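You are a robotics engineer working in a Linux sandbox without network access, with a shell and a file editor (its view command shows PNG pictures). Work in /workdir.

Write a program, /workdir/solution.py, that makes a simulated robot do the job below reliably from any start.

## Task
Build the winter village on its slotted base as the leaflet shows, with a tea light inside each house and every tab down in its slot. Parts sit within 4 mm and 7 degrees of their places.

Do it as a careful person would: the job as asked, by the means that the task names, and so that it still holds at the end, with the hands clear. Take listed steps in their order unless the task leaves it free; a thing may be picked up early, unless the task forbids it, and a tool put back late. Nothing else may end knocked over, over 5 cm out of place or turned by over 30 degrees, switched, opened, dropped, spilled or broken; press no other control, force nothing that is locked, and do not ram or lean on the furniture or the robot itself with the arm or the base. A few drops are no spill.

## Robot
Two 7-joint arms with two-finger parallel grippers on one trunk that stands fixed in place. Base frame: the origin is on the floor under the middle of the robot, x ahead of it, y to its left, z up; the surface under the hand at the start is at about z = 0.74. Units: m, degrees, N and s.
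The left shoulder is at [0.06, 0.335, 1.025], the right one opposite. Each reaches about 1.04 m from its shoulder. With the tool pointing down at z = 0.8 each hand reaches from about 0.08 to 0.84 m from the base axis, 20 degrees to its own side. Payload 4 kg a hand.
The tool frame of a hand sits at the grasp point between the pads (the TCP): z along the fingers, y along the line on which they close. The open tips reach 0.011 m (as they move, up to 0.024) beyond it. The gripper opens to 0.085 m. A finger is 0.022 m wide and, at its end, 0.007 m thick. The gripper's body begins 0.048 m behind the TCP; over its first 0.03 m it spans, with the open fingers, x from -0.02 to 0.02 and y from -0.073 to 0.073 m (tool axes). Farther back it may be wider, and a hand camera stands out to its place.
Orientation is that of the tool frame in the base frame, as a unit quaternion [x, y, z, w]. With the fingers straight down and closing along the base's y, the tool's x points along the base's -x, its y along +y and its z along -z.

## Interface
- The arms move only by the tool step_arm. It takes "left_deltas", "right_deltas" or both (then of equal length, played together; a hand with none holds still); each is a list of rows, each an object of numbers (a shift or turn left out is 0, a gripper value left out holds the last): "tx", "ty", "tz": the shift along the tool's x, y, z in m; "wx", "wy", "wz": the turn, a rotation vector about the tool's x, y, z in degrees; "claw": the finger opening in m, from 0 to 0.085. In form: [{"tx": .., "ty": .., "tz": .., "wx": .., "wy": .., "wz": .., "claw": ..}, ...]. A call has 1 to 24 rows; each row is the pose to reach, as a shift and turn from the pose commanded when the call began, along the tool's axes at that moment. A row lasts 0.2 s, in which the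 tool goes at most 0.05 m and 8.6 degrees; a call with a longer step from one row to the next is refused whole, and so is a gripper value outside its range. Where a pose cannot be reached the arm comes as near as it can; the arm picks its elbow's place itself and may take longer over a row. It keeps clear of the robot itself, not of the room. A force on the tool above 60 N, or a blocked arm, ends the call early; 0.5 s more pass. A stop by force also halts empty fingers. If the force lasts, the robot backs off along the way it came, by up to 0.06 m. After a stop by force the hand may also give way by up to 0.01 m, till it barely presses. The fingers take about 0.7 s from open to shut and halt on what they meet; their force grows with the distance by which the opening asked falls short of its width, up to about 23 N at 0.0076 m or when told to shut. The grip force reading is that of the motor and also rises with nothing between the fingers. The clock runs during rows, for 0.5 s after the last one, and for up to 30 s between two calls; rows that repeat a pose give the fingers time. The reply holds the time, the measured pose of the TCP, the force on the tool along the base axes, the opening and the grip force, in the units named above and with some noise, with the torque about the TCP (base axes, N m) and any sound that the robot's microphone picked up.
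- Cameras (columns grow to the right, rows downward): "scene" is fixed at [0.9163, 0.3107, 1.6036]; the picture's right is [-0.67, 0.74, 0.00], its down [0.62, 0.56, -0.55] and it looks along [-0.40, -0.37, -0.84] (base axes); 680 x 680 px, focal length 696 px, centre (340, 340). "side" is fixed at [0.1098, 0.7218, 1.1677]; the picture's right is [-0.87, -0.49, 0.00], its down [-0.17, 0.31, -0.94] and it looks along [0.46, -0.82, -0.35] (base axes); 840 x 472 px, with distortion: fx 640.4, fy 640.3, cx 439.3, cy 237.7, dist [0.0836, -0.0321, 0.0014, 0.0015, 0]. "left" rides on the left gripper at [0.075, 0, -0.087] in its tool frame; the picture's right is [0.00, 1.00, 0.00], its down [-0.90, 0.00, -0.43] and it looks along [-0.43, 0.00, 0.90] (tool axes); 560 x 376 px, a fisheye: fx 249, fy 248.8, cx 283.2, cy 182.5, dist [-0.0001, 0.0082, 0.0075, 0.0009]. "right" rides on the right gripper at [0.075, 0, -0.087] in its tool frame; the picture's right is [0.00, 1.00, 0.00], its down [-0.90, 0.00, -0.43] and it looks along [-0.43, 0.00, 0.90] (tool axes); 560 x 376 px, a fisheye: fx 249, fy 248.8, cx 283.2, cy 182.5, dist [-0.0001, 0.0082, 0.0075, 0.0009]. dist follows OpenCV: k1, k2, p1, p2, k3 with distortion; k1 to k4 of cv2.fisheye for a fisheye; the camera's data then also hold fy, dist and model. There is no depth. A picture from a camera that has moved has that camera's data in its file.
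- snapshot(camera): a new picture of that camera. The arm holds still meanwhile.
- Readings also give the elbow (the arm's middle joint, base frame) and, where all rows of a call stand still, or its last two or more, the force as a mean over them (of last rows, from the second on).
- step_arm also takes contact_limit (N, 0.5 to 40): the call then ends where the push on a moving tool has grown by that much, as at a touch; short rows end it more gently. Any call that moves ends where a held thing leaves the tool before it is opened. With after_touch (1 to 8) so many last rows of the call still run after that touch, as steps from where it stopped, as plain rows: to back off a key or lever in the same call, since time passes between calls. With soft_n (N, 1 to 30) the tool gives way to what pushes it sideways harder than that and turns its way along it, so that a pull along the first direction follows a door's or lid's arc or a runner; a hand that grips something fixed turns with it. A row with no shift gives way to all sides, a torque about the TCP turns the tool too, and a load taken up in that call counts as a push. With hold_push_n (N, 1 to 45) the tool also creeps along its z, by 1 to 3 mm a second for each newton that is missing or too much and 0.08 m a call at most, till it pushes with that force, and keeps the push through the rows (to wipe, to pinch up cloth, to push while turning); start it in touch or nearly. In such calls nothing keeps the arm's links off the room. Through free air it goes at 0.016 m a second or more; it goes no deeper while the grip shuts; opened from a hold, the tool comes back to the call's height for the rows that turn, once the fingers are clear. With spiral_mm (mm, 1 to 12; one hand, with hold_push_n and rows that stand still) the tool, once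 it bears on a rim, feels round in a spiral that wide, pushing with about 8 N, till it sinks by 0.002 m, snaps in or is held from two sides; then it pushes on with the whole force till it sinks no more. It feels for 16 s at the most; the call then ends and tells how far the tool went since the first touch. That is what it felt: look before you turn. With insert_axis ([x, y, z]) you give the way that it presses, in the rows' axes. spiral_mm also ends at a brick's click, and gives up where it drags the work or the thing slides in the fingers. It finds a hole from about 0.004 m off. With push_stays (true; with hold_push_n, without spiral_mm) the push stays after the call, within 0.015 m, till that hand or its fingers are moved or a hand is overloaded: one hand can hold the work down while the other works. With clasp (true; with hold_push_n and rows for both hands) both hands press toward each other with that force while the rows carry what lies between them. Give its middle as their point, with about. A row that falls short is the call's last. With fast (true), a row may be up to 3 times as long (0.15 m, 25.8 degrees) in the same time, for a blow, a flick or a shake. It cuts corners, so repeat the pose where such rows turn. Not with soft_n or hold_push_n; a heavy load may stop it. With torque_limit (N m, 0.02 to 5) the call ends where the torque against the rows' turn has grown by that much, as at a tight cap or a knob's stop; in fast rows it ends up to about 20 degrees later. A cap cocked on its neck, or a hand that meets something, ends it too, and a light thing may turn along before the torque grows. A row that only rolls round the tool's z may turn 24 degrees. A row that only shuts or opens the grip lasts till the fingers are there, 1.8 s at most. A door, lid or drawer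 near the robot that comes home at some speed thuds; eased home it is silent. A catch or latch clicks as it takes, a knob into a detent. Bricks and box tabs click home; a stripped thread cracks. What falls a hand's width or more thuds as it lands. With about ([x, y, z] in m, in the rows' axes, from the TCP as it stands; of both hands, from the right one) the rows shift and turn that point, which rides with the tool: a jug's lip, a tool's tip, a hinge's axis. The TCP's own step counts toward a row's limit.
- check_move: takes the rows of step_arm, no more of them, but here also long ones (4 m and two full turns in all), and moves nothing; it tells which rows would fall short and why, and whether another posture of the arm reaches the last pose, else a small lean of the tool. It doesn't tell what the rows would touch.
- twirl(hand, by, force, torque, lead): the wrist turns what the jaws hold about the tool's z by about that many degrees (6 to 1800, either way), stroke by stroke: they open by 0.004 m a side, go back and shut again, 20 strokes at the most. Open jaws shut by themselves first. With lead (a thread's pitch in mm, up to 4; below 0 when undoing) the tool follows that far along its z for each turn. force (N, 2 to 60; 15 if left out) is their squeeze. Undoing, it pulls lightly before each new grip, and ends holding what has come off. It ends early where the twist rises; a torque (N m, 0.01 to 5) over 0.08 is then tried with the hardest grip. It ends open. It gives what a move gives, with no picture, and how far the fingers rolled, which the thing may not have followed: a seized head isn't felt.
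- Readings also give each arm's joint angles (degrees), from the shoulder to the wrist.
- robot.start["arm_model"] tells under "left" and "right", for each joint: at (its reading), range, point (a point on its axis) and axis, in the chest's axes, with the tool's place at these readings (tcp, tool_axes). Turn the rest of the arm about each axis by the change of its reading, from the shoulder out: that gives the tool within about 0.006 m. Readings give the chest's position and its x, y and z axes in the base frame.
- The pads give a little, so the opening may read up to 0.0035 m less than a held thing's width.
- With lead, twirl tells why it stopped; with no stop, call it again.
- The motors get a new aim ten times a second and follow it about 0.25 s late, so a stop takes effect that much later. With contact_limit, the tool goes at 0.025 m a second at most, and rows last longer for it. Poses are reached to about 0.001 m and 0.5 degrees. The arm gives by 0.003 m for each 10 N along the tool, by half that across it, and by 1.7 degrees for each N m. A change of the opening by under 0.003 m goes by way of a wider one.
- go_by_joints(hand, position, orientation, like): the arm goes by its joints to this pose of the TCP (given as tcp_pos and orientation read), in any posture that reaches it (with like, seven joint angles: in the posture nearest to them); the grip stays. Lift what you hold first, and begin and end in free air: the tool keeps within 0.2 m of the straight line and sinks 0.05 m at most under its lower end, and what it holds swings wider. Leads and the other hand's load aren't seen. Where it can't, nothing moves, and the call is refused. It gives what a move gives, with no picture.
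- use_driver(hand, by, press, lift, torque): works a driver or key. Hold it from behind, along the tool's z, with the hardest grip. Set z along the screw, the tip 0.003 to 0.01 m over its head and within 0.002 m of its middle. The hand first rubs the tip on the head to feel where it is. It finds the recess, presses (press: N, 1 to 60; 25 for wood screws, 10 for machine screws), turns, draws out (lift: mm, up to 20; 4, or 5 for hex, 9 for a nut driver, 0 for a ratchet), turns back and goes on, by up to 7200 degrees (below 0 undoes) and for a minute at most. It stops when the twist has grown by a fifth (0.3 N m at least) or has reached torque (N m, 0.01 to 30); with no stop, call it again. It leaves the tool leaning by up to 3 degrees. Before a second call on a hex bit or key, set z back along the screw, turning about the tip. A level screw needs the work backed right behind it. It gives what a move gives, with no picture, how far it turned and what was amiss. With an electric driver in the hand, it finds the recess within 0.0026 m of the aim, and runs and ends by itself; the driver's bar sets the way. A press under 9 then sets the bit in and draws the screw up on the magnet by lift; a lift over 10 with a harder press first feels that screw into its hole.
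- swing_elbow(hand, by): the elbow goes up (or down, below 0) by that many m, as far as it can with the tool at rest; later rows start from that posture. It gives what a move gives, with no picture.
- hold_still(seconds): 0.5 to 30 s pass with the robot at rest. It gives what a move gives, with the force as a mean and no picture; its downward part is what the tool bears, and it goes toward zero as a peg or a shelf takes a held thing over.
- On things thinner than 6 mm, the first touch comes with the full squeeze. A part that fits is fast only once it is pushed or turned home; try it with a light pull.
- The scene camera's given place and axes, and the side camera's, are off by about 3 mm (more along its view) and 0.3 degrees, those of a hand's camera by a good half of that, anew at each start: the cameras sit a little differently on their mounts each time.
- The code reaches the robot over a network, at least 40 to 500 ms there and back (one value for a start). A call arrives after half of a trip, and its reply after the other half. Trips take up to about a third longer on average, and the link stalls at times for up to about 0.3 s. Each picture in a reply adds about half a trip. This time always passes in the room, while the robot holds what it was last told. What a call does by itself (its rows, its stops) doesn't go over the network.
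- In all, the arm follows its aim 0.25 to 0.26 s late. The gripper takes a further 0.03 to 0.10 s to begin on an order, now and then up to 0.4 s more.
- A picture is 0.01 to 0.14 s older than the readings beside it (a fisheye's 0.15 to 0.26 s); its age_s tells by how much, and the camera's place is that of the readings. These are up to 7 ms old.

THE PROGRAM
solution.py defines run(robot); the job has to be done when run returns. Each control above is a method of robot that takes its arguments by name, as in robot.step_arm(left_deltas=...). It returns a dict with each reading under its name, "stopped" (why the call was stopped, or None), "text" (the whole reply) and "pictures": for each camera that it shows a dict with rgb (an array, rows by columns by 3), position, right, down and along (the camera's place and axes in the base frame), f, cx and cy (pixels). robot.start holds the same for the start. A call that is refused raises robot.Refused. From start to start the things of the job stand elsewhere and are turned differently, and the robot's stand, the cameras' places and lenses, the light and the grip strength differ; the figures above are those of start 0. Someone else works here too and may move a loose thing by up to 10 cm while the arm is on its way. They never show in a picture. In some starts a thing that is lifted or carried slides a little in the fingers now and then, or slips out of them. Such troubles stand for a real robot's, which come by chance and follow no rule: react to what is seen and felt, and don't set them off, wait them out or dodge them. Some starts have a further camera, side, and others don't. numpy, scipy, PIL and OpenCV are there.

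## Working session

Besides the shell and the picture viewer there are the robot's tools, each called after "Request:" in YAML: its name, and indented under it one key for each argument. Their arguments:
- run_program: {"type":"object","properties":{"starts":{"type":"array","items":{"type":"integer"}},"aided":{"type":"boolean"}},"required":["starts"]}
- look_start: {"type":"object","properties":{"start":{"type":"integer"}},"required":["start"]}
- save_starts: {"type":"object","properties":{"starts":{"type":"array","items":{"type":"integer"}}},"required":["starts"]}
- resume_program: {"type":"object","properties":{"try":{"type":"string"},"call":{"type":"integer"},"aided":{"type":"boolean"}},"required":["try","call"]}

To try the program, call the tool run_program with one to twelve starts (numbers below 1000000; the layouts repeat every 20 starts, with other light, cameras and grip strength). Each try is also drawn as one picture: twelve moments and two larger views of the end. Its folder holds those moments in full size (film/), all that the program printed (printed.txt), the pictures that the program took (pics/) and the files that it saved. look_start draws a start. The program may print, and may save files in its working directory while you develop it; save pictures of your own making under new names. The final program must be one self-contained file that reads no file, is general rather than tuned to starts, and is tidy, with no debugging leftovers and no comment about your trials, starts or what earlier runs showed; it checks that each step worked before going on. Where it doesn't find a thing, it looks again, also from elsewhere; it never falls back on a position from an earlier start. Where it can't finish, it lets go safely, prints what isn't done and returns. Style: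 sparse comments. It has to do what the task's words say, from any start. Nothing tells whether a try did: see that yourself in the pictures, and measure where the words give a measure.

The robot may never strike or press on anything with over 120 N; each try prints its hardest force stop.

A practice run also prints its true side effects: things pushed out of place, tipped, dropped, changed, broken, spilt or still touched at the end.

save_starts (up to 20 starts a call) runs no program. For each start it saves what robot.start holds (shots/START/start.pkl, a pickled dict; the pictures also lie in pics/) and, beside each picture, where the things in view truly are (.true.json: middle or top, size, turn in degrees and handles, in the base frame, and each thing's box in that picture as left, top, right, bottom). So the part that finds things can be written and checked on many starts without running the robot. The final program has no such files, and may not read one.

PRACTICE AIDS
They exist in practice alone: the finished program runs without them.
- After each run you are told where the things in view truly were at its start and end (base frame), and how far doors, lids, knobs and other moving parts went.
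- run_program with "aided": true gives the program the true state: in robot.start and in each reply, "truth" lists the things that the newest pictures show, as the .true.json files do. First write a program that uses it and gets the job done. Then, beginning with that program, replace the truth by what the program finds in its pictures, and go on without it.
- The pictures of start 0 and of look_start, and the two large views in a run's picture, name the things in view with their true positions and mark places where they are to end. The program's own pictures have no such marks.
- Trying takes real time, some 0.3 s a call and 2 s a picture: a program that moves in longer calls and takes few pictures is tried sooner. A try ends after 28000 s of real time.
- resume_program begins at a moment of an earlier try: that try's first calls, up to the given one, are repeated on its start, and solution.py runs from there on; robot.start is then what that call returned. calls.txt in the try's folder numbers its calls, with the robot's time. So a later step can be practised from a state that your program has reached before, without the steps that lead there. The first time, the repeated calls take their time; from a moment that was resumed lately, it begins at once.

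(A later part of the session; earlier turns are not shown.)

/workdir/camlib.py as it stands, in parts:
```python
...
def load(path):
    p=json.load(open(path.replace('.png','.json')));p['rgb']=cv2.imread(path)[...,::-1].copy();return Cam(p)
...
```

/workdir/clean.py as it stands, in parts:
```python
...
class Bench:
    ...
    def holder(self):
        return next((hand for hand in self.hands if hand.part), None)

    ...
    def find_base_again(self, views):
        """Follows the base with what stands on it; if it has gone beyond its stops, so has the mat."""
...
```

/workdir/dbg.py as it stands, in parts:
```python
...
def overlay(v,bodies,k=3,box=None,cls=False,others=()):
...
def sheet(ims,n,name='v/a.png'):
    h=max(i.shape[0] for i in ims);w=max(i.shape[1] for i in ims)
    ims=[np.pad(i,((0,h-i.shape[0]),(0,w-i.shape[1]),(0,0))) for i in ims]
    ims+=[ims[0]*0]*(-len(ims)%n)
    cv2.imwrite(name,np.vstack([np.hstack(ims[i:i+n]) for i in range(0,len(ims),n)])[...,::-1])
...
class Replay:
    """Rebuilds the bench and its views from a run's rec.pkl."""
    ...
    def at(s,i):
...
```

```bash
cd /workdir; for s in 3 6 1 14; do echo == $s; grep -E "DRAG|BEFORE|loose|close |REFUSED|stopped" runs/023_start$s/log.txt | grep -E -A3 "BEFORE" | cut -c1-200 | head -24; done
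```

```text
== 3
[345]   BEFORE short fir foot [402.12 248.13 762.88] tilt 28 True
[382]   DRAG 179 right [399.77 230.41 800.64] [ -3.54 -30.65  16.52]
[399]   loose 192 [('0.82', [401, 255, 762], 'truth-est [-0.15  0.33 -0.54] tilt 112/111')] 2s
[414]   close 201 [('0.81', [401, 254, 761], 'truth-est [-0.12  0.54  0.03] tilt 112/111')] 2s
--
[633]   BEFORE tall fir foot [493.2  -93.27 763.21] tilt 8 True
[665]   DRAG 318 right [480.92 -96.37 790.38] [34.01  7.78  2.82]
[684]   loose 331 [('0.79', [494, -93, 763], 'truth-est [ 0.14 -0.03  0.44] tilt 92/92')] 2s
[699]   close 340 [('0.80', [494, -93, 763], 'truth-est [ 0.35 -0.04  0.1 ] tilt 92/91')] 3s
--
[892]   BEFORE fence [328.46 -39.32 749.42] tilt 1 True
[927]   DRAG 453 left [342.36 -75.04 777.23] [-28.84  19.83   0.35]
[944]   loose 466 [('0.84', [319, -18, 749], '')] 1s
[959]   close 477 [('0.87', [319, -18, 750], '')] 2s
== 6
[266]   BEFORE blue gable wall [496.43 152.37 767.55] tilt 1 True
[288]   DRAG 149 right [477.8  153.04 795.68] [-34.95   1.9   -0.16]
[303]   loose 162 [('0.82', [490, 153, 768], 'truth-est [-0.05  0.   -0.99] tilt 90/89')] 3s
[318]   close 171 [('0.83', [490, 153, 768], 'truth-est [-0.12 -0.06 -1.11] tilt 90/89')] 3s
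--
[656]   BEFORE tall fir foot [457.64 -13.5  767.77] tilt 1 True
[681]   DRAG 377 right [456.68  28.32 795.45] [  3.54 -34.82   0.46]
[702]   loose 392 [('0.83', [456, -39, 767], 'truth-est [-0.27 -0.53 -0.46] tilt 90/90'), ('0.34', [434, -27, 793], 'truth-est [ 22.2  -13.1  -26.12] tilt 90/160')] 3s
[716]   close 401 [('0.83', [456, -40, 768], 'truth-est [-0.26 -0.24 -0.51] tilt 90/90')] 3s
== 1
[474]   BEFORE tall fir foot [398.44 -26.08 764.54] tilt 11 True
[513]   DRAG 251 left [450.88 -26.13 791.71] [-33.45   9.97   2.54]
[530]   loose 264 [('0.81', [380, -23, 761], 'truth-est [-0.08 -0.58  0.47] tilt 104/104')] 2s
[547]   close 275 [('0.82', [380, -24, 761], 'truth-est [ 0.02 -0.42  0.43] tilt 104/103')] 3s
--
[769]   BEFORE fence [383.75  86.19 767.71] tilt 2 True
[797]   DRAG 402 left [364.21  48.72 796.28] [15.95 31.15 -0.3 ]
[817]   loose 416 [('0.74', [384, 86, 767], ''), ('0.33', [319, 318, 778], '')] 2s
[841]   close 428 [('0.75', [384, 86, 767], '')] 2s
== 14
[299]   BEFORE blue gable wall [473.84 102.83 767.68] tilt 1 True
[324]   DRAG 148 right [485.21  50.63 796.16] [-6.67 34.36 -0.16]
[343]   loose 161 [('0.81', [469, 111, 768], 'truth-est [ 0.18  0.4  -1.02] tilt 90/89')] 3s
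[361]   close 170 [('0.81', [469, 111, 768], 'truth-est [ 0.19  0.36 -1.3 ] tilt 90/89')] 3s
--
[963]   BEFORE short fir foot [340.18 -10.16 750.43] tilt 3 True
[1000]   DRAG 475 left [320.89 -32.8  777.4 ] [21.17 27.83  1.42]
[1022]   loose 489 [('0.89', [343, -6, 749], 'truth-est [ 0.1   0.11 -0.36] tilt 90/90')] 2s
[1039]   close 500 [('0.90', [343, -6, 750], 'truth-est [ 0.34  0.18 -0.52] tilt 90/90')] 2s
--
[1634]   BEFORE fence [407.86  -6.38 762.58] tilt 35 True
[1672]   DRAG 793 left [382.53  17.28 777.87] [ 24.73 -17.69  17.34]
[1690]   loose 806 [] 0s
[1730]   loose 831 [('0.31', [447, 605, 782], ''), ('0.30', [499, 353, 751], '')] 3s
```

```bash
cd /workdir && cat > t_push.py <<'E'
import pickle,sys,numpy as np
np.set_printoptions(precision=1,suppress=True)
for r in sys.argv[1:]:
    C=pickle.load(open(f'runs/{r}/calls.pkl','rb'))
    print('==',r)
    for c in C:
        if 'push' in c[7] and 'travel' not in c[7]:
            print(c[0],c[1],'%.1f'%c[2],np.array(c[3])*1e3,(c[6] or '')[:50],c[7][-2:],c[8])
E
python3 t_push.py 023_start3 023_start1 023_start14 | cut -c1-170
```

```text
== 023_start3
177 right 375.4 [399.9 231.5 798.2] stopped in row 13 (right hand): the force on the t ['<genexpr>', 'play'] [0.4, -1.0, 1.1]
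178 right 379.7 [396.6 200.2 799.3]  ['push', 'play'] [0.2, 0.7, 0.7]
179 right 382.3 [396.2 200.8 879.3]  ['move', 'play'] [-0.7, 0.3, -0.1]
316 right 658.0 [481.2 -96.7 789. ] stopped in row 12 (right hand): the force on the t ['<genexpr>', 'play'] [-0.7, -0.7, 1.7]
317 right 662.2 [515.8 -88.2 788.2]  ['push', 'play'] [1.0, 0.5, 2.3]
318 right 665.0 [515.3 -89.5 880.5]  ['move', 'play'] [-0.1, 0.3, -0.1]
451 left 920.2 [342.5 -75.2 771.8] stopped in row 14 (left hand): the force on the to ['<genexpr>', 'play'] [-0.6, -0.2, 0.4]
452 left 924.6 [313.5 -54.1 772. ]  ['push', 'play'] [0.5, 0.5, 0.6]
453 left 927.3 [313.7 -54.3 880.6]  ['move', 'play'] [-1.4, 0.4, 0.6]
== 023_start1
249 left 506.6 [451.3 -26.8 783.1]  ['<genexpr>', 'play'] [0.0, -0.3, -0.9]
250 left 510.3 [428.3 -22.1 775.2] stopped in row 15 (left hand): the force on the to ['push', 'play'] [-0.5, -0.8, 0.0]
251 left 513.0 [429.4 -21.5 881. ]  ['move', 'play'] [-0.1, 0.1, 0.1]
400 left 792.6 [364.   49.1 789.9] stopped in row 14 (left hand): the force on the to ['<genexpr>', 'play'] [0.2, 1.0, -0.1]
401 left 794.1 [365.6  51.3 789.8] stopped in row 4 (left hand): the force on the too ['push', 'play'] [-0.5, -0.7, 0.7]
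402 left 797.0 [365.3  50.4 879.8]  ['move', 'play'] [0.3, -0.3, -0.2]
== 023_start14
146 right 318.6 [485.5  51.  789.9] stopped in row 14 (right hand): the force on the t ['<genexpr>', 'play'] [-0.8, -0.2, 1.0]
147 right 321.4 [481.6  67.4 789.9] stopped in row 11 (right hand): the force on the t ['push', 'play'] [-0.3, 0.5, 1.6]
148 right 324.3 [482.2  67.3 881.6]  ['move', 'play'] [-0.4, 1.1, -0.3]
473 left 995.5 [321.2 -32.7 771.9] stopped in row 14 (left hand): the force on the to ['<genexpr>', 'play'] [0.0, -0.1, 1.7]
474 left 997.1 [322.6 -30.2 771.7] stopped in row 5 (left hand): the force on the too ['push', 'play'] [-0.3, 0.3, 0.2]
475 left 1000.0 [323.  -29.8 881.1]  ['move', 'play'] [0.0, -0.3, 0.2]
791 left 1665.2 [382.8  18.  772. ] stopped in row 14 (left hand): the force on the to ['<genexpr>', 'play'] [-0.4, -0.5, 0.3]
792 left 1669.3 [399.4   3.1 776. ] stopped in row 17 (left hand): the force on the to ['push', 'play'] [-0.9, -0.5, -0.2]
793 left 1672.1 [400.3   3.7 880.4]  ['move', 'play'] [-0.9, -0.4, 0.3]
```

```bash
cd /workdir && awk '/STEP short fir foot/{f=1} f' runs/023_start14/log.txt | grep -vE "check_move|note" | cut -c1-150 | head -90
```

```text
[510] STEP short fir foot call 239
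[521]   update short fir foot 0.64 [ 0.3 -0.4  0.  -0.7  0.  -0.1] truth-est [-0.21 -0.3  -0.43] tilt 3/4
[533]   closed left call 250 cost 0.0 w 3.0/3.1  [90. -0.  4.] [-1.1  0.   0.1  0.   0.3  0. ]
[550]   inspect [-0.2 -0.   0.4 -0.   0.1 -0. ] 0.64
[555]   stopped 263 practice drop
[560] TROUBLE in seat call 263 : the short fir foot slipped out of the fingers
[585]   loose 277 [('0.65', [497, 159, 791], 'truth-est [-0.21 -0.94 -1.8 ] tilt 9/10')] 2s
[602]   close 287 [('0.64', [497, 158, 791], 'truth-est [ 0.25 -0.07 -2.39] tilt 9/9')] 2s
[644]   loose 312 [('0.59', [495, 158, 788], 'truth-est [ 2.3  -0.17  0.74] tilt 9/9'), ('0.34', [561, -271, 790], 'truth-est [-64.16 428.61  -1.26] t
[662]   close 321 [('0.66', [496, 158, 791], 'truth-est [ 0.71  0.21 -1.67] tilt 9/9'), ('0.30', [477, 128, 766], 'truth-est [20.38 30.38 22.89] tilt 
[682]   close 331 [] 1s
[699]   update short fir foot 0.59 [-0.7  1.8 -1.4  2.2 -0.1 -0.8] truth-est [ 0.15 -0.76 -0.32] tilt 9/9
[699]   close 339 [('0.60', [497, 159, 790], 'truth-est [-0.3  -0.99 -0.66] tilt 9/11')] 1s
[709]   closed right call 343 cost 0.0 w 3.0/3.4  [-92.  10.  -2.] [ 0.3  0.  -0.7  0.   0.  -0. ]
[721]   inspect [-1.4 -0.   0.  -0.   0.5  0. ] 0.57
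[739]   feel [ 0.3  0.1 13.6] -> [0.9 0.  4.3]
[743]   wiggle [ 1.  -0.1  4. ] [-2.5, -1.0, 8.6]
[745]   feel [ 1.  -0.1  4. ] -> [ 0.8 -0.   4.3]
[749]   wiggle [ 0.9 -0.3  4. ] [-1.4, 1.7, 8.0]
[751] TROUBLE in seat call 363 : the short fir foot did not go down into its place
[764]   inspect [-0.4  0.  -0.1 -0.   0.1  0. ] 0.67
[785]   feel [-0.2  0.3 13.1] -> [0.5 0.1 4.1]
[789]   wiggle [ 0.8 -0.   3.9] [-3.7, -3.9, 8.8]
[791]   feel [ 0.8 -0.   3.9] -> [ 0.7 -0.1  4. ]
[798]   spiral 7.6s [0.1 0.1 4.4] [0.3, 1.3, 1.0]
[800] TROUBLE in seat call 387 : the short fir foot did not go down into its place
[814]   inspect [ 0.1  0.  -0.  -0.  -0.2  0. ] 0.66
[832]   feel [-0.   0.2 13.3] -> [ 0.3 -0.2  4.2]
[836]   wiggle [ 0.6 -0.3  4.1] [-1.0, 0.0, 8.0]
[838]   feel [ 0.6 -0.3  4.1] -> [ 0.4 -0.4  4.3]
[856]   spiral 18.4s [ 2.  -0.2  3.9] [-1.0, -7.5, 8.8]
[858] TROUBLE in seat call 409 : the short fir foot did not go down into its place
[872]   inspect [-0.1 -0.   0.  -0.   0.1  0. ] 0.63
[872]   PUT DOWN
[888]   feel [-144.1  174.4  100.9] -> [-144.2  173.8   -6.6]
[898] REVIEW 428
[919]   placed blue gable wall 0.81 [-1.7  1.3  2.2 -5.3  0.  -0.3] truth-est [-1.8   0.28  2.1 ] tilt 6/5
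[919]   placed blue gable wall 0.71 [-1.4  2.1  0.9 -5.5 -0.2 -0.3] truth-est [-0.99  0.08  1.42] tilt 6/6
[919] STEP short fir foot call 442
[934]   loose 451 [('0.89', [340, -10, 750], 'truth-est [ 0.14  0.22 -0.63] tilt 90/90')] 2s
[949]   close 460 [('0.90', [340, -10, 749], 'truth-est [ 0.15  0.3  -0.3 ] tilt 90/90'), ('0.44', [347, -30, 775], 'truth-est [ -7.33  20.32 -26.16] 
[963]   update short fir foot 0.85 [ 0.3  0.4  0.  -0.1  0.   2.5] truth-est [-0.17  0.15 -0.75] tilt 90/90
[963]   close 468 [('0.86', [340, -10, 750], 'truth-est [-0.18  0.16 -1.43] tilt 90/90')] 2s
[963]   BEFORE short fir foot [340.18 -10.16 750.43] tilt 3 True
[1000]   DRAG 475 left [320.89 -32.8  777.4 ] [21.17 27.83  1.42]
[1022]   loose 489 [('0.89', [343, -6, 749], 'truth-est [ 0.1   0.11 -0.36] tilt 90/90')] 2s
[1039]   close 500 [('0.90', [343, -6, 750], 'truth-est [ 0.34  0.18 -0.52] tilt 90/90')] 2s
[1062]   update short fir foot 0.87 [-0.3 -0.2  0.1 -0.2  0.5  1. ] truth-est [ 0.38  0.31 -0.45] tilt 90/90
[1062]   close 508 [('0.88', [343, -6, 750], 'truth-est [ 0.39  0.32 -0.93] tilt 90/90'), ('0.59', [360, -25, 777], 'truth-est [-17.02  19.11 -27.92] 
[1083]   closed right call 515 cost 2.9 w 45.0/44.7 flush [-91.   0.   0.] [ 0.9  0.   0.4  0.  -0.5 -0. ]
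[1097]   inspect [ 0.2  0.4 -0.3 -0.  -0.  -0. ] 0.75
[1097]   hand over
[1121]   closed left call 532 cost 0.2 w 3.0/3.3  [172. -46. -16.] [-0.7  0.   0.4  0.  -0.1  0. ]
[1138]   swing right [-58.1, 22.7, -42.6, 98.7, -14.1, 73.8, 111.4]
[1148]   inspect [-0.3  0.   0.   0.   0.2  0. ] 0.62
[1168]   feel [ 0.3  0.  13.1] -> [-0.4 -0.3  3.7]
[1172]   wiggle [-0.4 -0.5  3.6] [-1.6, 0.4, 7.0]
[1173]   feel [-0.4 -0.5  3.6] -> [-0.3 -0.5  3.7]
[1177]   wiggle [-0.2 -0.3  3.6] [-0.1, -2.4, 6.8]
[1179] TROUBLE in seat call 561 : the short fir foot did not go down into its place
[1192]   inspect [ 0.4  0.  -0.1  0.  -0.1 -0. ] 0.62
[1214]   feel [-0.2 -0.3 13.2] -> [ 0.2 -0.   3.6]
[1218]   wiggle [-0.2 -0.3  3.3] [-4.0, 0.6, 7.5]
[1220]   feel [-0.2 -0.3  3.3] -> [-0.2 -0.3  3.4]
[1238]   spiral 18.5s [ 1.1 -0.5  3.2] [-5.0, -2.0, 8.6]
[1241] TROUBLE in seat call 586 : the short fir foot did not go down into its place
[1254]   inspect [-0.1 -0.   0.2 -0.   0.2 -0. ] 0.58
[1272]   feel [ 0.2 -0.1 13.3] -> [-0.   0.1 13.2]
[1276]   wiggle [-0.2 -0.1  3.9] [-1.7, 4.0, 7.6]
[1278]   feel [-0.2 -0.1  3.9] -> [-0.2 -0.1  4. ]
[1288]   spiral 9.7s [-0.9 -0.3  4.1] [0.4, -0.1, 1.1]
[1290] TROUBLE in seat call 609 : the short fir foot did not go down into its place
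[1303]   inspect [-0.2 -0.   0.1 -0.   0.2 -0. ] 0.64
[1322]   feel [-0.   0.1 12.9] -> [0.2 0.  0.1]
[1340]   placed short fir foot 0.62 [-0.4 -0.6  1.6 -0.1  0.1  0.5] truth-est [ 0.56 -0.27 -2.29] tilt 0/0
[1340] STEP tall fir foot call 635
[1350]   update tall fir foot 0.76 [-0.3 -0.3 -0.   3.4  0.   0. ] truth-est [-0.29 -0.51  0.28] tilt 6/5
[1361]   closed right call 646 cost 0.0 w 3.0/3.2  [-90.  -0.   5.] [ 0.7  0.  -0.   0.  -0.   0. ]
[1378]   inspect [ 0.2  0.  -0.2  0.  -0.3 -0. ] 0.75
[1383]   stopped 659 practice drop
[1389] TROUBLE in seat call 659 : the right arm did not get there: practice drop
[1402]   inspect [   0.7   -2.5  -20.4    0.7    1.4 -179.8] 0.61
[1402]   hand over
[1428]   closed left call 677 cost 1.2 w 3.0/2.9  [ 89. -36.  -0.] [-0.   0.  -0.   0.  -0.3  0. ]
[1445]   swing right [-57.0, 22.3, -40.7, 98.8, -15.0, 73.8, 112.7]
[1457]   inspect [-0.7  0.   1.1 -0.   0.2 -0. ] 0.80
[1457]   hand over
[1483]   closed right call 702 cost 0.2 w 3.0/2.7  [-270.   36.   -0.] [ 0.1  0.  -0.3  0.  -0.1  0. ]
[1501]   inspect [ 0.4  0.   0.1  0.  -0.2  0. ] 0.73
[1524]   feel [-0.2  0.5 13. ] -> [ 0.2  0.2 -0.4]
```

```bash
cd /workdir && cat t_stat.py; for r in "016 018" 019 "021 023"; do echo "== $r"; python3 t_stat.py $r | tail -22 | cut -c1-200; done
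```

```text
import re,glob,sys,numpy as np,collections
np.set_printoptions(precision=1,suppress=True,linewidth=200)
F=collections.defaultdict(list);P=collections.defaultdict(list);W=[]
vec=lambda s:np.array(s.split(),float)
for d in sorted(sum([glob.glob(f'runs/{a}_*') for a in sys.argv[1:]],[])):
    name=None;first=True;prev=''
    for l in open(d+'/log.txt'):
        if m:=re.search(r'STEP (.*) call',l): name=m[1];first=True
        if 'REVIEW' in l: name=None
        if m:=re.search(r'closed .*?\[(.*?)\]',l[6:]): tilt=vec(m[1])
        if (m:=re.search(r'feel \[(.*)\] -> \[(.*)\]',l)):
            if first: F[name].append(vec(m[2]));first=False
            prev=m[2]
        if m:=re.search(r'(wiggle|spiral \S+) \[(.*?)\]',l): W.append((d[-7:],name,tilt,prev,m[1],m[2]))
        if name and (m:=re.search(r'placed (.*) (\S+) \[(.*)\]',l)): P[name].append(np.r_[float(m[2])*10,vec(m[3])])
for k in F:
    f=np.array(F[k]);p=np.array(P[k]);print(f'{k:18}',len(f),'z',np.percentile(f[:,2],[0,25,50,75,90,100]),'placed max',abs(p[:,1:]).max(0),'zmean %.1f'%p[:,3].mean(),'min score %.1f'%p[:,0].min())
for w in W: print(*w)
== 016 018
start72 teal side wall [90.  0.  3.] -0.1  0.5 11.  wiggle 0.3 0.3 1.8
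start72 short fir foot [90.  0.  5.] -0.3  0.2  9.1 wiggle 0.3 0.1 0.1
start73 blue side wall [-90.   0.   2.] 0.1 0.4 7.9 wiggle  0.4  0.5 -0.7
start73 teal side wall [90.  0.  3.] 0.2 0.  8.5 wiggle -0.3  0.1 -0.1
start73 teal gable wall [-90.   0.   4.]  0.5 -0.   8.5 wiggle  0.5 -0.6 -0.5
start73 short fir foot [90. -0.  3.] -0.2 -0.5  9.2 wiggle -0.5 -0.1 -0.1
start74 teal side wall [90.  0.  3.] -0.1  0.1  4.6 wiggle -0.7  0.5  4.6
start74 teal side wall [90.  0.  3.]  0.  -0.1  4.7 wiggle -0.5  0.2  4.6
start74 blue roof [-97.  -1.  -0.]  0.4 -0.6  4.  wiggle  0.4 -0.4  3.7
start74 blue roof [-97.  -1.  -0.]  0.7 -0.3  3.8 wiggle  0.7 -0.1  3.5
start74 short fir foot [-180.   45.    0.] 0.2 0.6 9.4 wiggle -0.1 -0.3  0. 
start74 bear [90. -0.  4.] -0.6  0.3  9.3 wiggle  0.2 -0.4 -0. 
start75 blue side wall [-91.   0.   3.]  0.1 -1.5 10.8 wiggle  0.4  0.5 -0.3
start75 short fir foot [90.  0.  2.] -0.1  0.6  9.7 wiggle  0.5 -0.1  0.2
start75 fence [-90.  -7.  -1.] -1.  -0.1  9.6 wiggle -0.9  0.2  0.1
start76 blue gable wall [-90.   0.   3.]  0.3 -0.5  8.9 wiggle  0.4 -0.2 -0.5
start76 short fir foot [90.  0.  3.] -0.2 -0.3  9.1 wiggle -0.1 -0.4 -0.1
start77 blue gable wall [90. -0.  2.] 0.3 0.1 8.6 wiggle  0.1 -0.3 -0.2
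start77 tall fir crown [89.  0. -0.] 0.7 0.1 7.8 wiggle -0.1 -0.1 -0.3
start78 blue roof [-194.   10.   12.] 0.4 0.5 3.3 wiggle -0.1  2.8  2.1
start79 blue side wall [-91.   7.   3.]  0.4 -0.2  9.1 wiggle  0.5 -0.1 -0. 
start79 blue gable wall [90.  0.  3.] -0.1 -0.2  9.1 wiggle  0.3 -0.4 -0.1
== 019
== 021 023Traceback (most recent call last):
  File "/workdir/t_stat.py", line 15, in <module>
    if name and (m:=re.search(r'placed (.*) (\S+) \[(.*)\]',l)): P[name].append(np.r_[float(m[2])*10,vec(m[3])])
                                                                                      ~~~~~^^^^^^
ValueError: could not convert string to float: 'truth-est'
Traceback (most recent call last):
  File "/workdir/t_stat.py", line 15, in <module>
    if name and (m:=re.search(r'placed (.*) (\S+) \[(.*)\]',l)): P[name].append(np.r_[float(m[2])*10,vec(m[3])])
                                                                                      ~~~~~^^^^^^
ValueError: could not convert string to float: 'truth-est'
```

```bash
cd /workdir && sed -n 1,20p src/a_geom.py && sed -n 215,414p src/a_geom.py
```

```text
"""Builds the winter village on its slotted base, in the order of the leaflet."""
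from contextlib import contextmanager, suppress
from functools import lru_cache
from itertools import islice, product

import cv2
import numpy as np
from scipy.ndimage import maximum_filter, uniform_filter
from scipy.optimize import linear_sum_assignment
from scipy.spatial.transform import Rotation

MM = 0.001
UP = np.array([0.0, 0.0, 1.0])
TABLE_TOP = 0.74
RANDOM = np.random.default_rng(0)


class Trouble(Exception):
    """A step did not work out."""

        self.shape, self.pose = shape, pose

    @property
    def skin(self):
        return apply(self.pose, self.shape.skin)

    def distance(self, points, limit):
        return self.shape.distance(apply(inverse(self.pose), points), limit).min()

    def clear_of(self, others, margin):
        skin = self.skin
        low, high = skin.min(0) - 0.01 - margin, skin.max(0) + 0.01 + margin
        for other in others:
            theirs = other.skin
            if (theirs.min(0) < high).all() and (theirs.max(0) > low).all():
                if self.distance(theirs, margin) < margin or other.distance(skin, margin) < margin:
                    return False
        return True


def in_sight(eye, points, bodies):
    seen = np.ones(len(points), bool)
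    for body in bodies:
        back = inverse(body.pose)
        seen[seen] = ~body.shape.hides(apply(back, eye), apply(back, points[seen]))
    return seen


# ---------------------------------------------------------------- the kit

WHITE, TEAL, BLUE, GREEN, SAGE, BROWN, WOOD, AMBER, SLATE, DARK = range(10)
STANDING = turn(x=90)
TAB = 11
BASE_HEIGHT, MAT_HEIGHT, WELL_DEPTH = 18, 8, 4
HOUSES = {"blue": dict(colour=BLUE, at=(22, 52), wall=38, rise=22),
          "teal": dict(colour=TEAL, at=(22, -44), wall=56, rise=26)}
FIRS = {"short": dict(colour=SAGE, at=(12, 122), half=22, height=64),
        "tall": dict(colour=GREEN, at=(20, -120), half=27, height=88)}
FENCE_AT, BEAR_AT = (-46, -62), (-46, 40)
RACKS = [(x, y) for x in (-105, -45, 15, 75) for y in (-320, -220, 220, 320) if (x, abs(y)) != (-105, 320)]


class Kind:
    """A sort of part. Its frame is under its middle; z is up, and y is through a card or along a ridge."""

    def __init__(self, name, form, shape, colour, outline=None):
        self.name, self.form, self.shape, self.colour, self.outline = name, form, shape, colour, outline
        self.height = shape.skin[:, 2].max()
        self.middle = np.array([0, 0, self.height / 2])
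        # How far it sinks into its place, and the turn after which it is the same.
        self.entry, self.period = TAB * MM, 180


class Part(Body):
    def __init__(self, kind, pose):
        super().__init__(kind.shape, pose)
        self.kind, self.place, self.score = kind, None, 0.0

    @property
    def centre(self):
        return apply(self.pose, self.kind.middle)


def card(name, colour, half, marks=()):
    outline, shape = mirrored(half), Shape()
    if colour == WHITE:
        shape.dyed(outline, -1.5, 1.5, colour, STANDING, marks)
    else:
        shape.solid(outline, -1.5, 1.5, STANDING)
        for side in (-1, 1):
            shape.paint(outline, 1.5 * side, side, colour, STANDING, marks)
    return Kind(name, "card", shape, colour, outline)


def tab(width):
    return [(width / 2 - 2, 0), (width / 2, 2), (width / 2, TAB)]


def roof(name, colour, rise):
    slope = np.arctan2(rise, 28)
    under = 33.5 * np.tan(slope)
    ridge = under + 2.5 / np.cos(slope)
    profile = mirrored([(0, under), (33.5, 0), (33.5 + 2.5 * np.sin(slope), 2.5 * np.cos(slope)), (0, ridge)])
    shape = Shape(3).dyed(profile, -29, 29, WHITE, STANDING)
    shape.solid(rectangle(12, 8, 0, under - 7.5), -19, 19, STANDING)
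    shape.spacing = 1.6
    shape.dyed(mirrored([(0, ridge), (7, ridge - rise / 4), (7, ridge + 17)]), -7, 7, colour, STANDING)
    kind = Kind(name, "roof", shape, WHITE)
    kind.under, kind.entry = under, 14 * MM
    return kind


def on_base(x, y, z, yaw):
    return shift(x * MM, y * MM, z * MM) @ turn(z=yaw)


def leaflet_steps():
    """The kind of part and its place on the base, for each move of the leaflet in turn."""
    shape = Shape().dyed(circle(18), 0, 17, WHITE, contrast=True).solid(circle(0.5, corners=8), 17, 32)
    flame = lifted(circle(1, corners=8), 0)
    for z in (22, 24, 26):
        shape.add_faces(np.eye(4), AMBER, flame + z * UP, unit(flame + UP * (z - 22) / 2))
    light = Kind("tea light", "light", shape, WHITE)
    light.middle, light.entry, light.period = 9 * MM * UP, WELL_DEPTH * MM, 60
    lights, sides, gables, roofs, feet, crowns = [], [], [], [], [], []
    for name, house in HOUSES.items():
        (x, y), colour, eave = house["at"], house["colour"], TAB + house["wall"]
        floors = np.arange(28.5, eave - 10, 23)
        side = card(f"{name} side wall", colour, tab(24) + [(21.5, TAB), (21.5, eave - 1)],
                    [(rectangle(12, 14, u, z), WOOD) for u in (-10, 10) for z in floors])
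        gable = card(f"{name} gable wall", colour, tab(34) + [(28, TAB), (28, eave), (0, eave + house["rise"])],
                     [(rectangle(10, 14, u, z), WOOD) for u in (-17, 17) for z in floors]
                     + [(mirrored([(7, 12), (7, 34.5), (0, 38.5)]), None), (circle(5, 0, eave + 6.5, 12), WOOD)])
        top = roof(f"{name} roof", colour, house["rise"])
        lights.append((light, on_base(x, y, -WELL_DEPTH, 0)))
        sides += [(side, on_base(x, y + d, -TAB, 0)) for d in (-26.5, 26.5)]
        gables += [(gable, on_base(x + d, y, -TAB, 90)) for d in (23.5, -23.5)]
        roofs.append((top, on_base(x, y, house["wall"] + house["rise"] - top.under, 90)))
    for name, fir in FIRS.items():
        tiers = [(u * fir["half"], z * fir["height"]) for u, z in
                 ((1, 0), (0.62, 0.3), (0.86, 0.3), (0.42, 0.56), (0.66, 0.56), (0.25, 0.78), (0.42, 0.78), (0, 1))]
        joint, top = 0.4 * fir["height"], tiers[5][1]
        foot = tiers[:6] + [(3.4, top), (1.7, top - 4), (1.7, joint)]
        crown = card(f"{name} fir crown", fir["colour"], [(1.7, joint), (1.7, 4), (3.4, 0)] + tiers)
        feet.append((card(f"{name} fir foot", fir["colour"], tab(28) + [(u, z + TAB) for u, z in foot]),
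                     on_base(*fir["at"], -TAB, 90)))
        crown.entry = top * MM
        crowns.append((crown, on_base(*fir["at"], 0, 0)))
    pickets = [(u + du, z) for u in (22, 11) for du, z in ((4, 33), (0, 38), (-4, 33), (-4, 29.5), (-7, 29.5))]
    fence = card("fence", BROWN, tab(40) + [(26, TAB)] + pickets + [(4, 33), (0, 38)])
    head = [(11, 39), (13.3, 44), (11.8, 51), (13.5, 55), (10, 58.6), (5.5, 55.6)]
    scarf = [(rectangle(width, 5.2, u, 34.1), BLUE) for width, u in ((6.6, -10.5), (10.6, 0), (6.6, 10.5))]
    bear = card("bear", WHITE, tab(20) + [(17.3, TAB), (18, 21), (14.5, 32), (13, 37)] + head, scarf)
    figures = [(fence, on_base(*FENCE_AT, -TAB, 90)), (bear, on_base(*BEAR_AT, -TAB, 90))]
    return lights + sides + gables + roofs + feet + crowns + figures


def base_shape():
    cuts = [rectangle(3.4, 40.6, *FENCE_AT), rectangle(3.4, 20.6, *BEAR_AT)]
    cuts += [rectangle(3.4, 28.6, *fir["at"]) for fir in FIRS.values()]
    for x, y in (house["at"] for house in HOUSES.values()):
        cuts.append(circle(18.8, x, y))
        for side in (-1, 1):
            cuts += [rectangle(3.4, 34.6, x + 23.5 * side, y), rectangle(24.6, 3.4, x, y + 26.5 * side)]
    outline = rectangle(140, 300)
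    return Shape(6).solid(outline, -BASE_HEIGHT, 0).paint(outline, 0, 1, WHITE, marks=[(c, None) for c in cuts])


def mat_shape():
    """The mat with its racks and the base's corner stops, in the frame of a centred base."""
    outline, top = rectangle(330, 760, -50), -BASE_HEIGHT
    shape = Shape(12).solid(outline, top - MAT_HEIGHT, top).paint(outline, top, 1, SLATE)
    shape.spacing = 6
    for x, y in RACKS:
        shape.dyed(rectangle(15.4, 66, x, y), top, top + 9, WOOD)
    for sx, sy in product((-1, 1), repeat=2):
        shape.solid(rectangle(12, 30, 77 * sx, 148 * sy), top, top + 8)
        shape.solid(rectangle(30, 12, 68 * sx, 157 * sy), top, top + 8)
    return shape


def table_shape():
    top = -BASE_HEIGHT - MAT_HEIGHT
    return Shape(200).solid(rectangle(800, 1800, 130), top - 30, top)


def leaflet_shape():
    """The leaflet on its stand, with its frame in the middle of its foot."""
    shape = Shape(12).solid(np.array([(-5, 0), (200, 0), (158, 270)], float), -215, 215, STANDING)
    shape.paint(rectangle(150, 410, 75), 0, 1, WHITE, turn(y=-59))
    shape.add_faces(np.eye(4), WOOD, lifted(within_outline(rectangle(30, 440, -20), 12, 0), 0), UP)
    return shape


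# ---------------------------------------------------------------- the gripper

CAMERA = shift(0.075, 0, -0.087) @ turn(y=-25.5) @ turn(z=90)


def tip_reach(opening):
    """How far the finger tips stand beyond the TCP."""
    return np.sqrt(0.0575 ** 2 - (opening / 2 - 0.0057) ** 2) - 0.033


@lru_cache(maxsize=None)
def gripper_shape(opening_mm):
    tip, gap, wide = tip_reach(opening_mm * MM) / MM, opening_mm / 2, opening_mm / 85
    finger = np.array([(0, 0), (0, -38), (15, -38), (15, -9), (7.2, -5), (7.2, 0)]) + (gap, tip)
    knuckle = np.array([(0, -38), (0, -52), (33, -56), (31, -46), (15, -36)]) + (gap, tip)
    links = np.array([(gap, tip - 52), (5, -80), (66 + 6 * wide, -78 - 14 * wide),
                      (64 + 8 * wide, -60 - 22 * wide), (gap + 33, tip - 52)])
    shape = Shape(2)
    for yaw in (-90, 90):
        frame = turn(z=yaw) @ STANDING
        for outline, half, shape.spacing in ((finger, 11, 2), (knuckle, 14, 3), (links, 19.5, 4)):
            shape.solid(outline, -half, half, frame)
    shape.solid(rectangle(40, 76), -78, -62)
    shape.spacing = 7
    shape.solid(circle(46, corners=16), -310, -78)
    return shape.solid(rectangle(60, 40, 72), -125, -84).solid(rectangle(50, 96, 62), -190, -145)
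```

```bash
cd /workdir && cat raw.py | head -30; cat > t_calls.py <<'E'
import pickle,sys,numpy as np
np.set_printoptions(precision=1,suppress=True)
C=pickle.load(open(f'runs/{sys.argv[1]}/calls.pkl','rb'))
for c in C:
    if int(sys.argv[2])<=c[0]<=int(sys.argv[3]):
        print(c[0],c[1],'%.1f'%c[2],np.array(c[3])*1e3,'%.1f'%(c[4]*1e3),(c[6] or '')[:30],c[7][-3:-1],c[8])
E
python3 t_calls.py 023_start14 352 363; python3 t_calls.py 023_start14 548 561;python3 t_calls.py 023_start14 614 628; python3 - <<'E'
import pickle,numpy as np
np.set_printoptions(precision=2,suppress=True)
R=pickle.load(open('/workdir/runs/023_start14/rec.pkl','rb'))
last=None
for r in R:
    b=r['base']
    if last is None or abs(b-last).max()>1e-6: print(r['n'],r['why'],b[:3,3]*1e3,'%.2f'%np.degrees(np.arctan2(b[1,0],b[0,0])))
    last=b
E
```

```text
from dbg import *
import sys
R=Replay(sys.argv[1]);a,z=int(sys.argv[2]),int(sys.argv[3])
ims=[]
for i,d in enumerate(R.rec):
    if not a<=d['n']<=z: continue
    im=cv2.imdecode(d['pic']['rgb'],1).copy();cv2.putText(im,f"{i} n{d['n']} {d['why']}",(3,14),0,.5,(255,255,0));ims.append(im)
sheet(ims[:9],3)
352 left 725.9 [419.8 443.9 965. ] 85.3  ['travel', 'move'] [0.4, -0.6, -0.3]
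354 right 731.4 [497.1 163.7 847.1] 2.9  ['travel', 'move'] [0.0, -0.4, -0.2]
355 right 733.0 [497.4 164.  831.4] 2.9  ['feel', '<genexpr>'] [0.5, -0.1, 0.0]
356 right 734.1 [497.3 164.1 831.9] 2.9  ['seat', 'move'] [0.2, -0.8, 0.4]
358 right 736.7 [498.6 162.6 829.6] 2.9  ['seat', 'move'] [-0.1, 0.7, 1.5]
359 right 739.1 [498.6 163.2 820.3] 3.3 stopped in row 8 (right hand): ['feel', '<genexpr>'] [0.3, 0.6, 1.3]
360 right 743.1 [498.8 163.  820.1] 3.3  ['seat', 'wiggle'] [-2.5, -1.0, 8.6]
361 right 744.7 [498.8 163.1 820.3] 3.3 stopped in row 4 (right hand): ['feel', '<genexpr>'] [-0.9, 2.6, 0.8]
362 right 748.8 [498.4 162.8 820.1] 2.8  ['seat', 'wiggle'] [-1.4, 1.7, 8.0]
363 right 750.8 [497.  162.3 823.8] 3.2  ['seat', 'move'] [-0.9, 6.2, -3.1]
549 right 1153.3 [ 419.  -360.4  965.9] 85.2  ['travel', 'move'] [0.8, -0.2, 0.9]
551 left 1158.8 [497.6 160.2 844.8] 2.8  ['travel', 'move'] [-0.6, 0.0, -0.4]
552 left 1160.4 [497.5 160.  829.4] 2.8  ['feel', '<genexpr>'] [0.6, 0.3, 1.2]
553 left 1161.6 [497.6 160.  829.9] 2.8  ['seat', 'move'] [0.2, -0.5, 0.6]
555 left 1164.3 [497.4 159.4 826.4] 2.8  ['seat', 'move'] [0.1, 0.0, -0.1]
556 left 1165.5 [497.2 160.5 828.1] 2.8  ['seat', 'settle'] [-0.3, 1.4, -0.4]
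557 left 1167.6 [497.5 159.8 818.7] 2.8 stopped in row 7 (left hand):  ['feel', '<genexpr>'] [-1.0, 0.7, 0.1]
558 left 1171.6 [497.6 159.7 818.6] 2.8  ['seat', 'wiggle'] [-1.6, 0.4, 7.0]
559 left 1173.1 [497.5 159.9 818.7] 2.8 stopped in row 3 (left hand):  ['feel', '<genexpr>'] [-0.2, -1.1, 1.5]
560 left 1177.1 [497.6 160.1 818.6] 2.8  ['seat', 'wiggle'] [-0.1, -2.4, 6.8]
561 left 1179.3 [497.2 159.9 825.1] 2.8  ['seat', 'move'] [2.4, -4.4, 0.0]
615 right 1303.1 [401.6 -94.8 906.9] 85.2  ['travel', 'move'] [0.2, -0.4, -0.1]
619 right 1308.2 [ 419.2 -358.7  965.9] 85.2  ['travel', 'move'] [-0.1, 0.1, 0.2]
621 left 1313.7 [497.8 165.4 845.4] 2.6  ['travel', 'move'] [0.2, 1.0, 0.0]
622 left 1315.3 [497.  165.7 830.6] 2.6  ['feel', '<genexpr>'] [-0.8, 0.8, 0.1]
623 left 1316.5 [497.1 165.6 830.7] 2.6  ['seat', 'move'] [-0.5, -1.0, 0.1]
625 left 1319.1 [497.  166.7 827.6] 2.6  ['seat', 'move'] [0.4, 0.7, 0.0]
626 left 1321.8 [497.  166.4 814.8] 2.6 stopped in row 10 (left hand): ['feel', '<genexpr>'] [-0.2, -1.0, 0.7]
627 left 1323.0 [496.8 166.8 814.7] 10.8  ['let_go', 'release'] [0.5, -0.7, 0.2]
628 left 1325.8 [497.3 166.8 880.6] 10.8  ['let_go', 'move'] [-0.1, 1.0, -0.1]
5 calibrate [487.54  40.17 765.62] -0.19
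16 survey [485.    40.25 766.45] -0.08
39 survey [484.9   40.   766.09] 0.27
134 look_at [485.57  40.03 766.08] 0.35
234 look_at [485.35  40.34 766.09] 0.26
370 inspect [484.57  39.32 766.09] -0.91
394 inspect [484.69  39.71 766.1 ] -0.99
416 inspect [485.29  38.95 766.09] -0.60
445 look_at [485.63  41.34 766.16] 0.08
568 inspect [484.8   41.2  766.17] -0.24
593 inspect [484.76  41.2  766.19] -0.31
616 inspect [483.57  39.34 766.19] -0.93
631 look_at [484.85  40.89 766.2 ] -0.10
730 look_at [484.95  40.93 766.19] 0.25
1060 look_at [486.14  40.88 766.18] 0.16
```

```bash
cd /workdir && cat dbg.py | head -60; ls runs/023_start14 runs/023_start14/film; sed -n '357,362p' runs/023_start14/calls.txt | cut -c1-300
```

```text
from clean import *
SHOW=np.array([(255,255,255),(0,200,200),(0,60,255),(0,110,0),(150,220,130),(130,60,20),(240,200,90),(255,120,0),(80,80,90),(0,0,0)],float)
def overlay(v,bodies,k=3,box=None,cls=False,others=()):
    im=(v.colours@SHOW/(v.colours.sum(-1,keepdims=True)+.01) if cls else v.rgb).clip(0,255).astype(np.uint8)
    im=cv2.resize(im,None,fx=k,fy=k,interpolation=cv2.INTER_CUBIC)
    for b in bodies:
        px,n,sh=(a[0] for a in v.edge_pixels(b.pose[None],b.shape.edges))
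        sh=sh>0;sh[sh]=v.sees(apply(b.pose,b.shape.edges[sh,0]),list(bodies)+list(others))
        for p in (px[sh]+.5)*k-.5: cv2.circle(im,tuple(np.round(p).astype(int)),1,(255,0,0),-1)
    if box is not None:
        c,r=box;c=(v.project(np.array(c))+.5)*k;im=cv2.getRectSubPix(im,(2*r*k,2*r*k),tuple(map(float,c)))
    return im
def sheet(ims,n,name='v/a.png'):
    h=max(i.shape[0] for i in ims);w=max(i.shape[1] for i in ims)
    ims=[np.pad(i,((0,h-i.shape[0]),(0,w-i.shape[1]),(0,0))) for i in ims]
    ims+=[ims[0]*0]*(-len(ims)%n)
    cv2.imwrite(name,np.vstack([np.hstack(ims[i:i+n]) for i in range(0,len(ims),n)])[...,::-1])
import pickle,types
np.set_printoptions(precision=2,suppress=True,linewidth=200)
class Replay:
    """Rebuilds the bench and its views from a run's rec.pkl."""
    def __init__(s,run):
        s.rec=pickle.load(open(f'runs/{run}/rec.pkl','rb'))
        s.robot=types.SimpleNamespace(start=pickle.load(open('shots/0/start.pkl','rb')))
        s.b=(Builder if 'Builder' in globals() else Bench)(s.robot);s.kinds={k.name:k for k,_ in s.b.steps}
    def at(s,i):
        d=s.rec[i];b=s.b;h=[h for h in b.hands if h.name==d['hand']][0]
        for x,(P,o) in ((h,(d['pose'],d['opening'])),(h.mate,d['other'])):
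            x.readings.update({x.name+'_tcp_pos':P[:3,3],x.name+'_orientation':Rotation.from_matrix(P[:3,:3]).as_quat(),x.name+'_opening':o});x.aim=P;x.part=None
        h.mount=d['mount'];b.base.pose=d['base'];b.mat.pose=b.table.pose=d['mat'];b.parts=[];b.leaflet.pose=d.get('leaflet') if d.get('leaflet') is not None else b.leaflet.pose
        for n,P,pl,held in d['parts']:
            p=Part(s.kinds[n],P);p.place=None if pl is None else next(q for _,q in b.steps if np.allclose(q,pl));b.parts.append(p)
            for x in b.hands:
                if x.name in held: x.part=p;x.hold=inverse(x.pose)@P
        s.robot.snapshot=lambda camera:{'pictures':{camera:dict(d['pic'],rgb=cv2.imdecode(d['pic']['rgb'],1))}}
        s.h=h
        return b.look(h)
    def idx(s,why): return [i for i,d in enumerate(s.rec) if d['why']==why]
def things(d):
    T=d['truth']
    if isinstance(T, dict): T = T.get('things', sum([v if isinstance(v, list) else [] for v in T.values()], []))
    return [t for t in T or [] if 'centre' in t]
runs/023_start14:
calls.pkl
calls.txt
film
film.png
log.txt
pics
printed.txt
rec.pkl
solution.py

runs/023_start14/film:
00_0s.png
01_56s.png
02_143s.png
03_226s.png
04_351s.png
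05_550s.png
06_760s.png
07_1003s.png
08_1238s.png
09_1524s.png
10_1881s.png
11_2213s.png
357 734.4 s snapshot
358 736.7 s step_arm
359 739.1 s step_arm
360 743.1 s step_arm
361 744.7 s step_arm
362 748.8 s step_arm
```

```bash
cd /workdir && cat > t_seat.py <<'E'
from dbg import *
R=Replay('023_start14');ims=[]
for i,d in enumerate(R.rec):
    if d['n'] in (357,554,624) :
        v=R.at(i);b=R.b
        ims.append(cv2.resize(v.rgb.clip(0,255).astype(np.uint8),None,fx=1.5,fy=1.5))
        b.find_base_again([v])
        o=overlay(v,[b.base,b.holder.part],3);ims.append(cv2.resize(o,None,fx=.5,fy=.5,interpolation=cv2.INTER_AREA))
sheet(ims,2)
E
python3 t_seat.py
```

```text
(no output)
```

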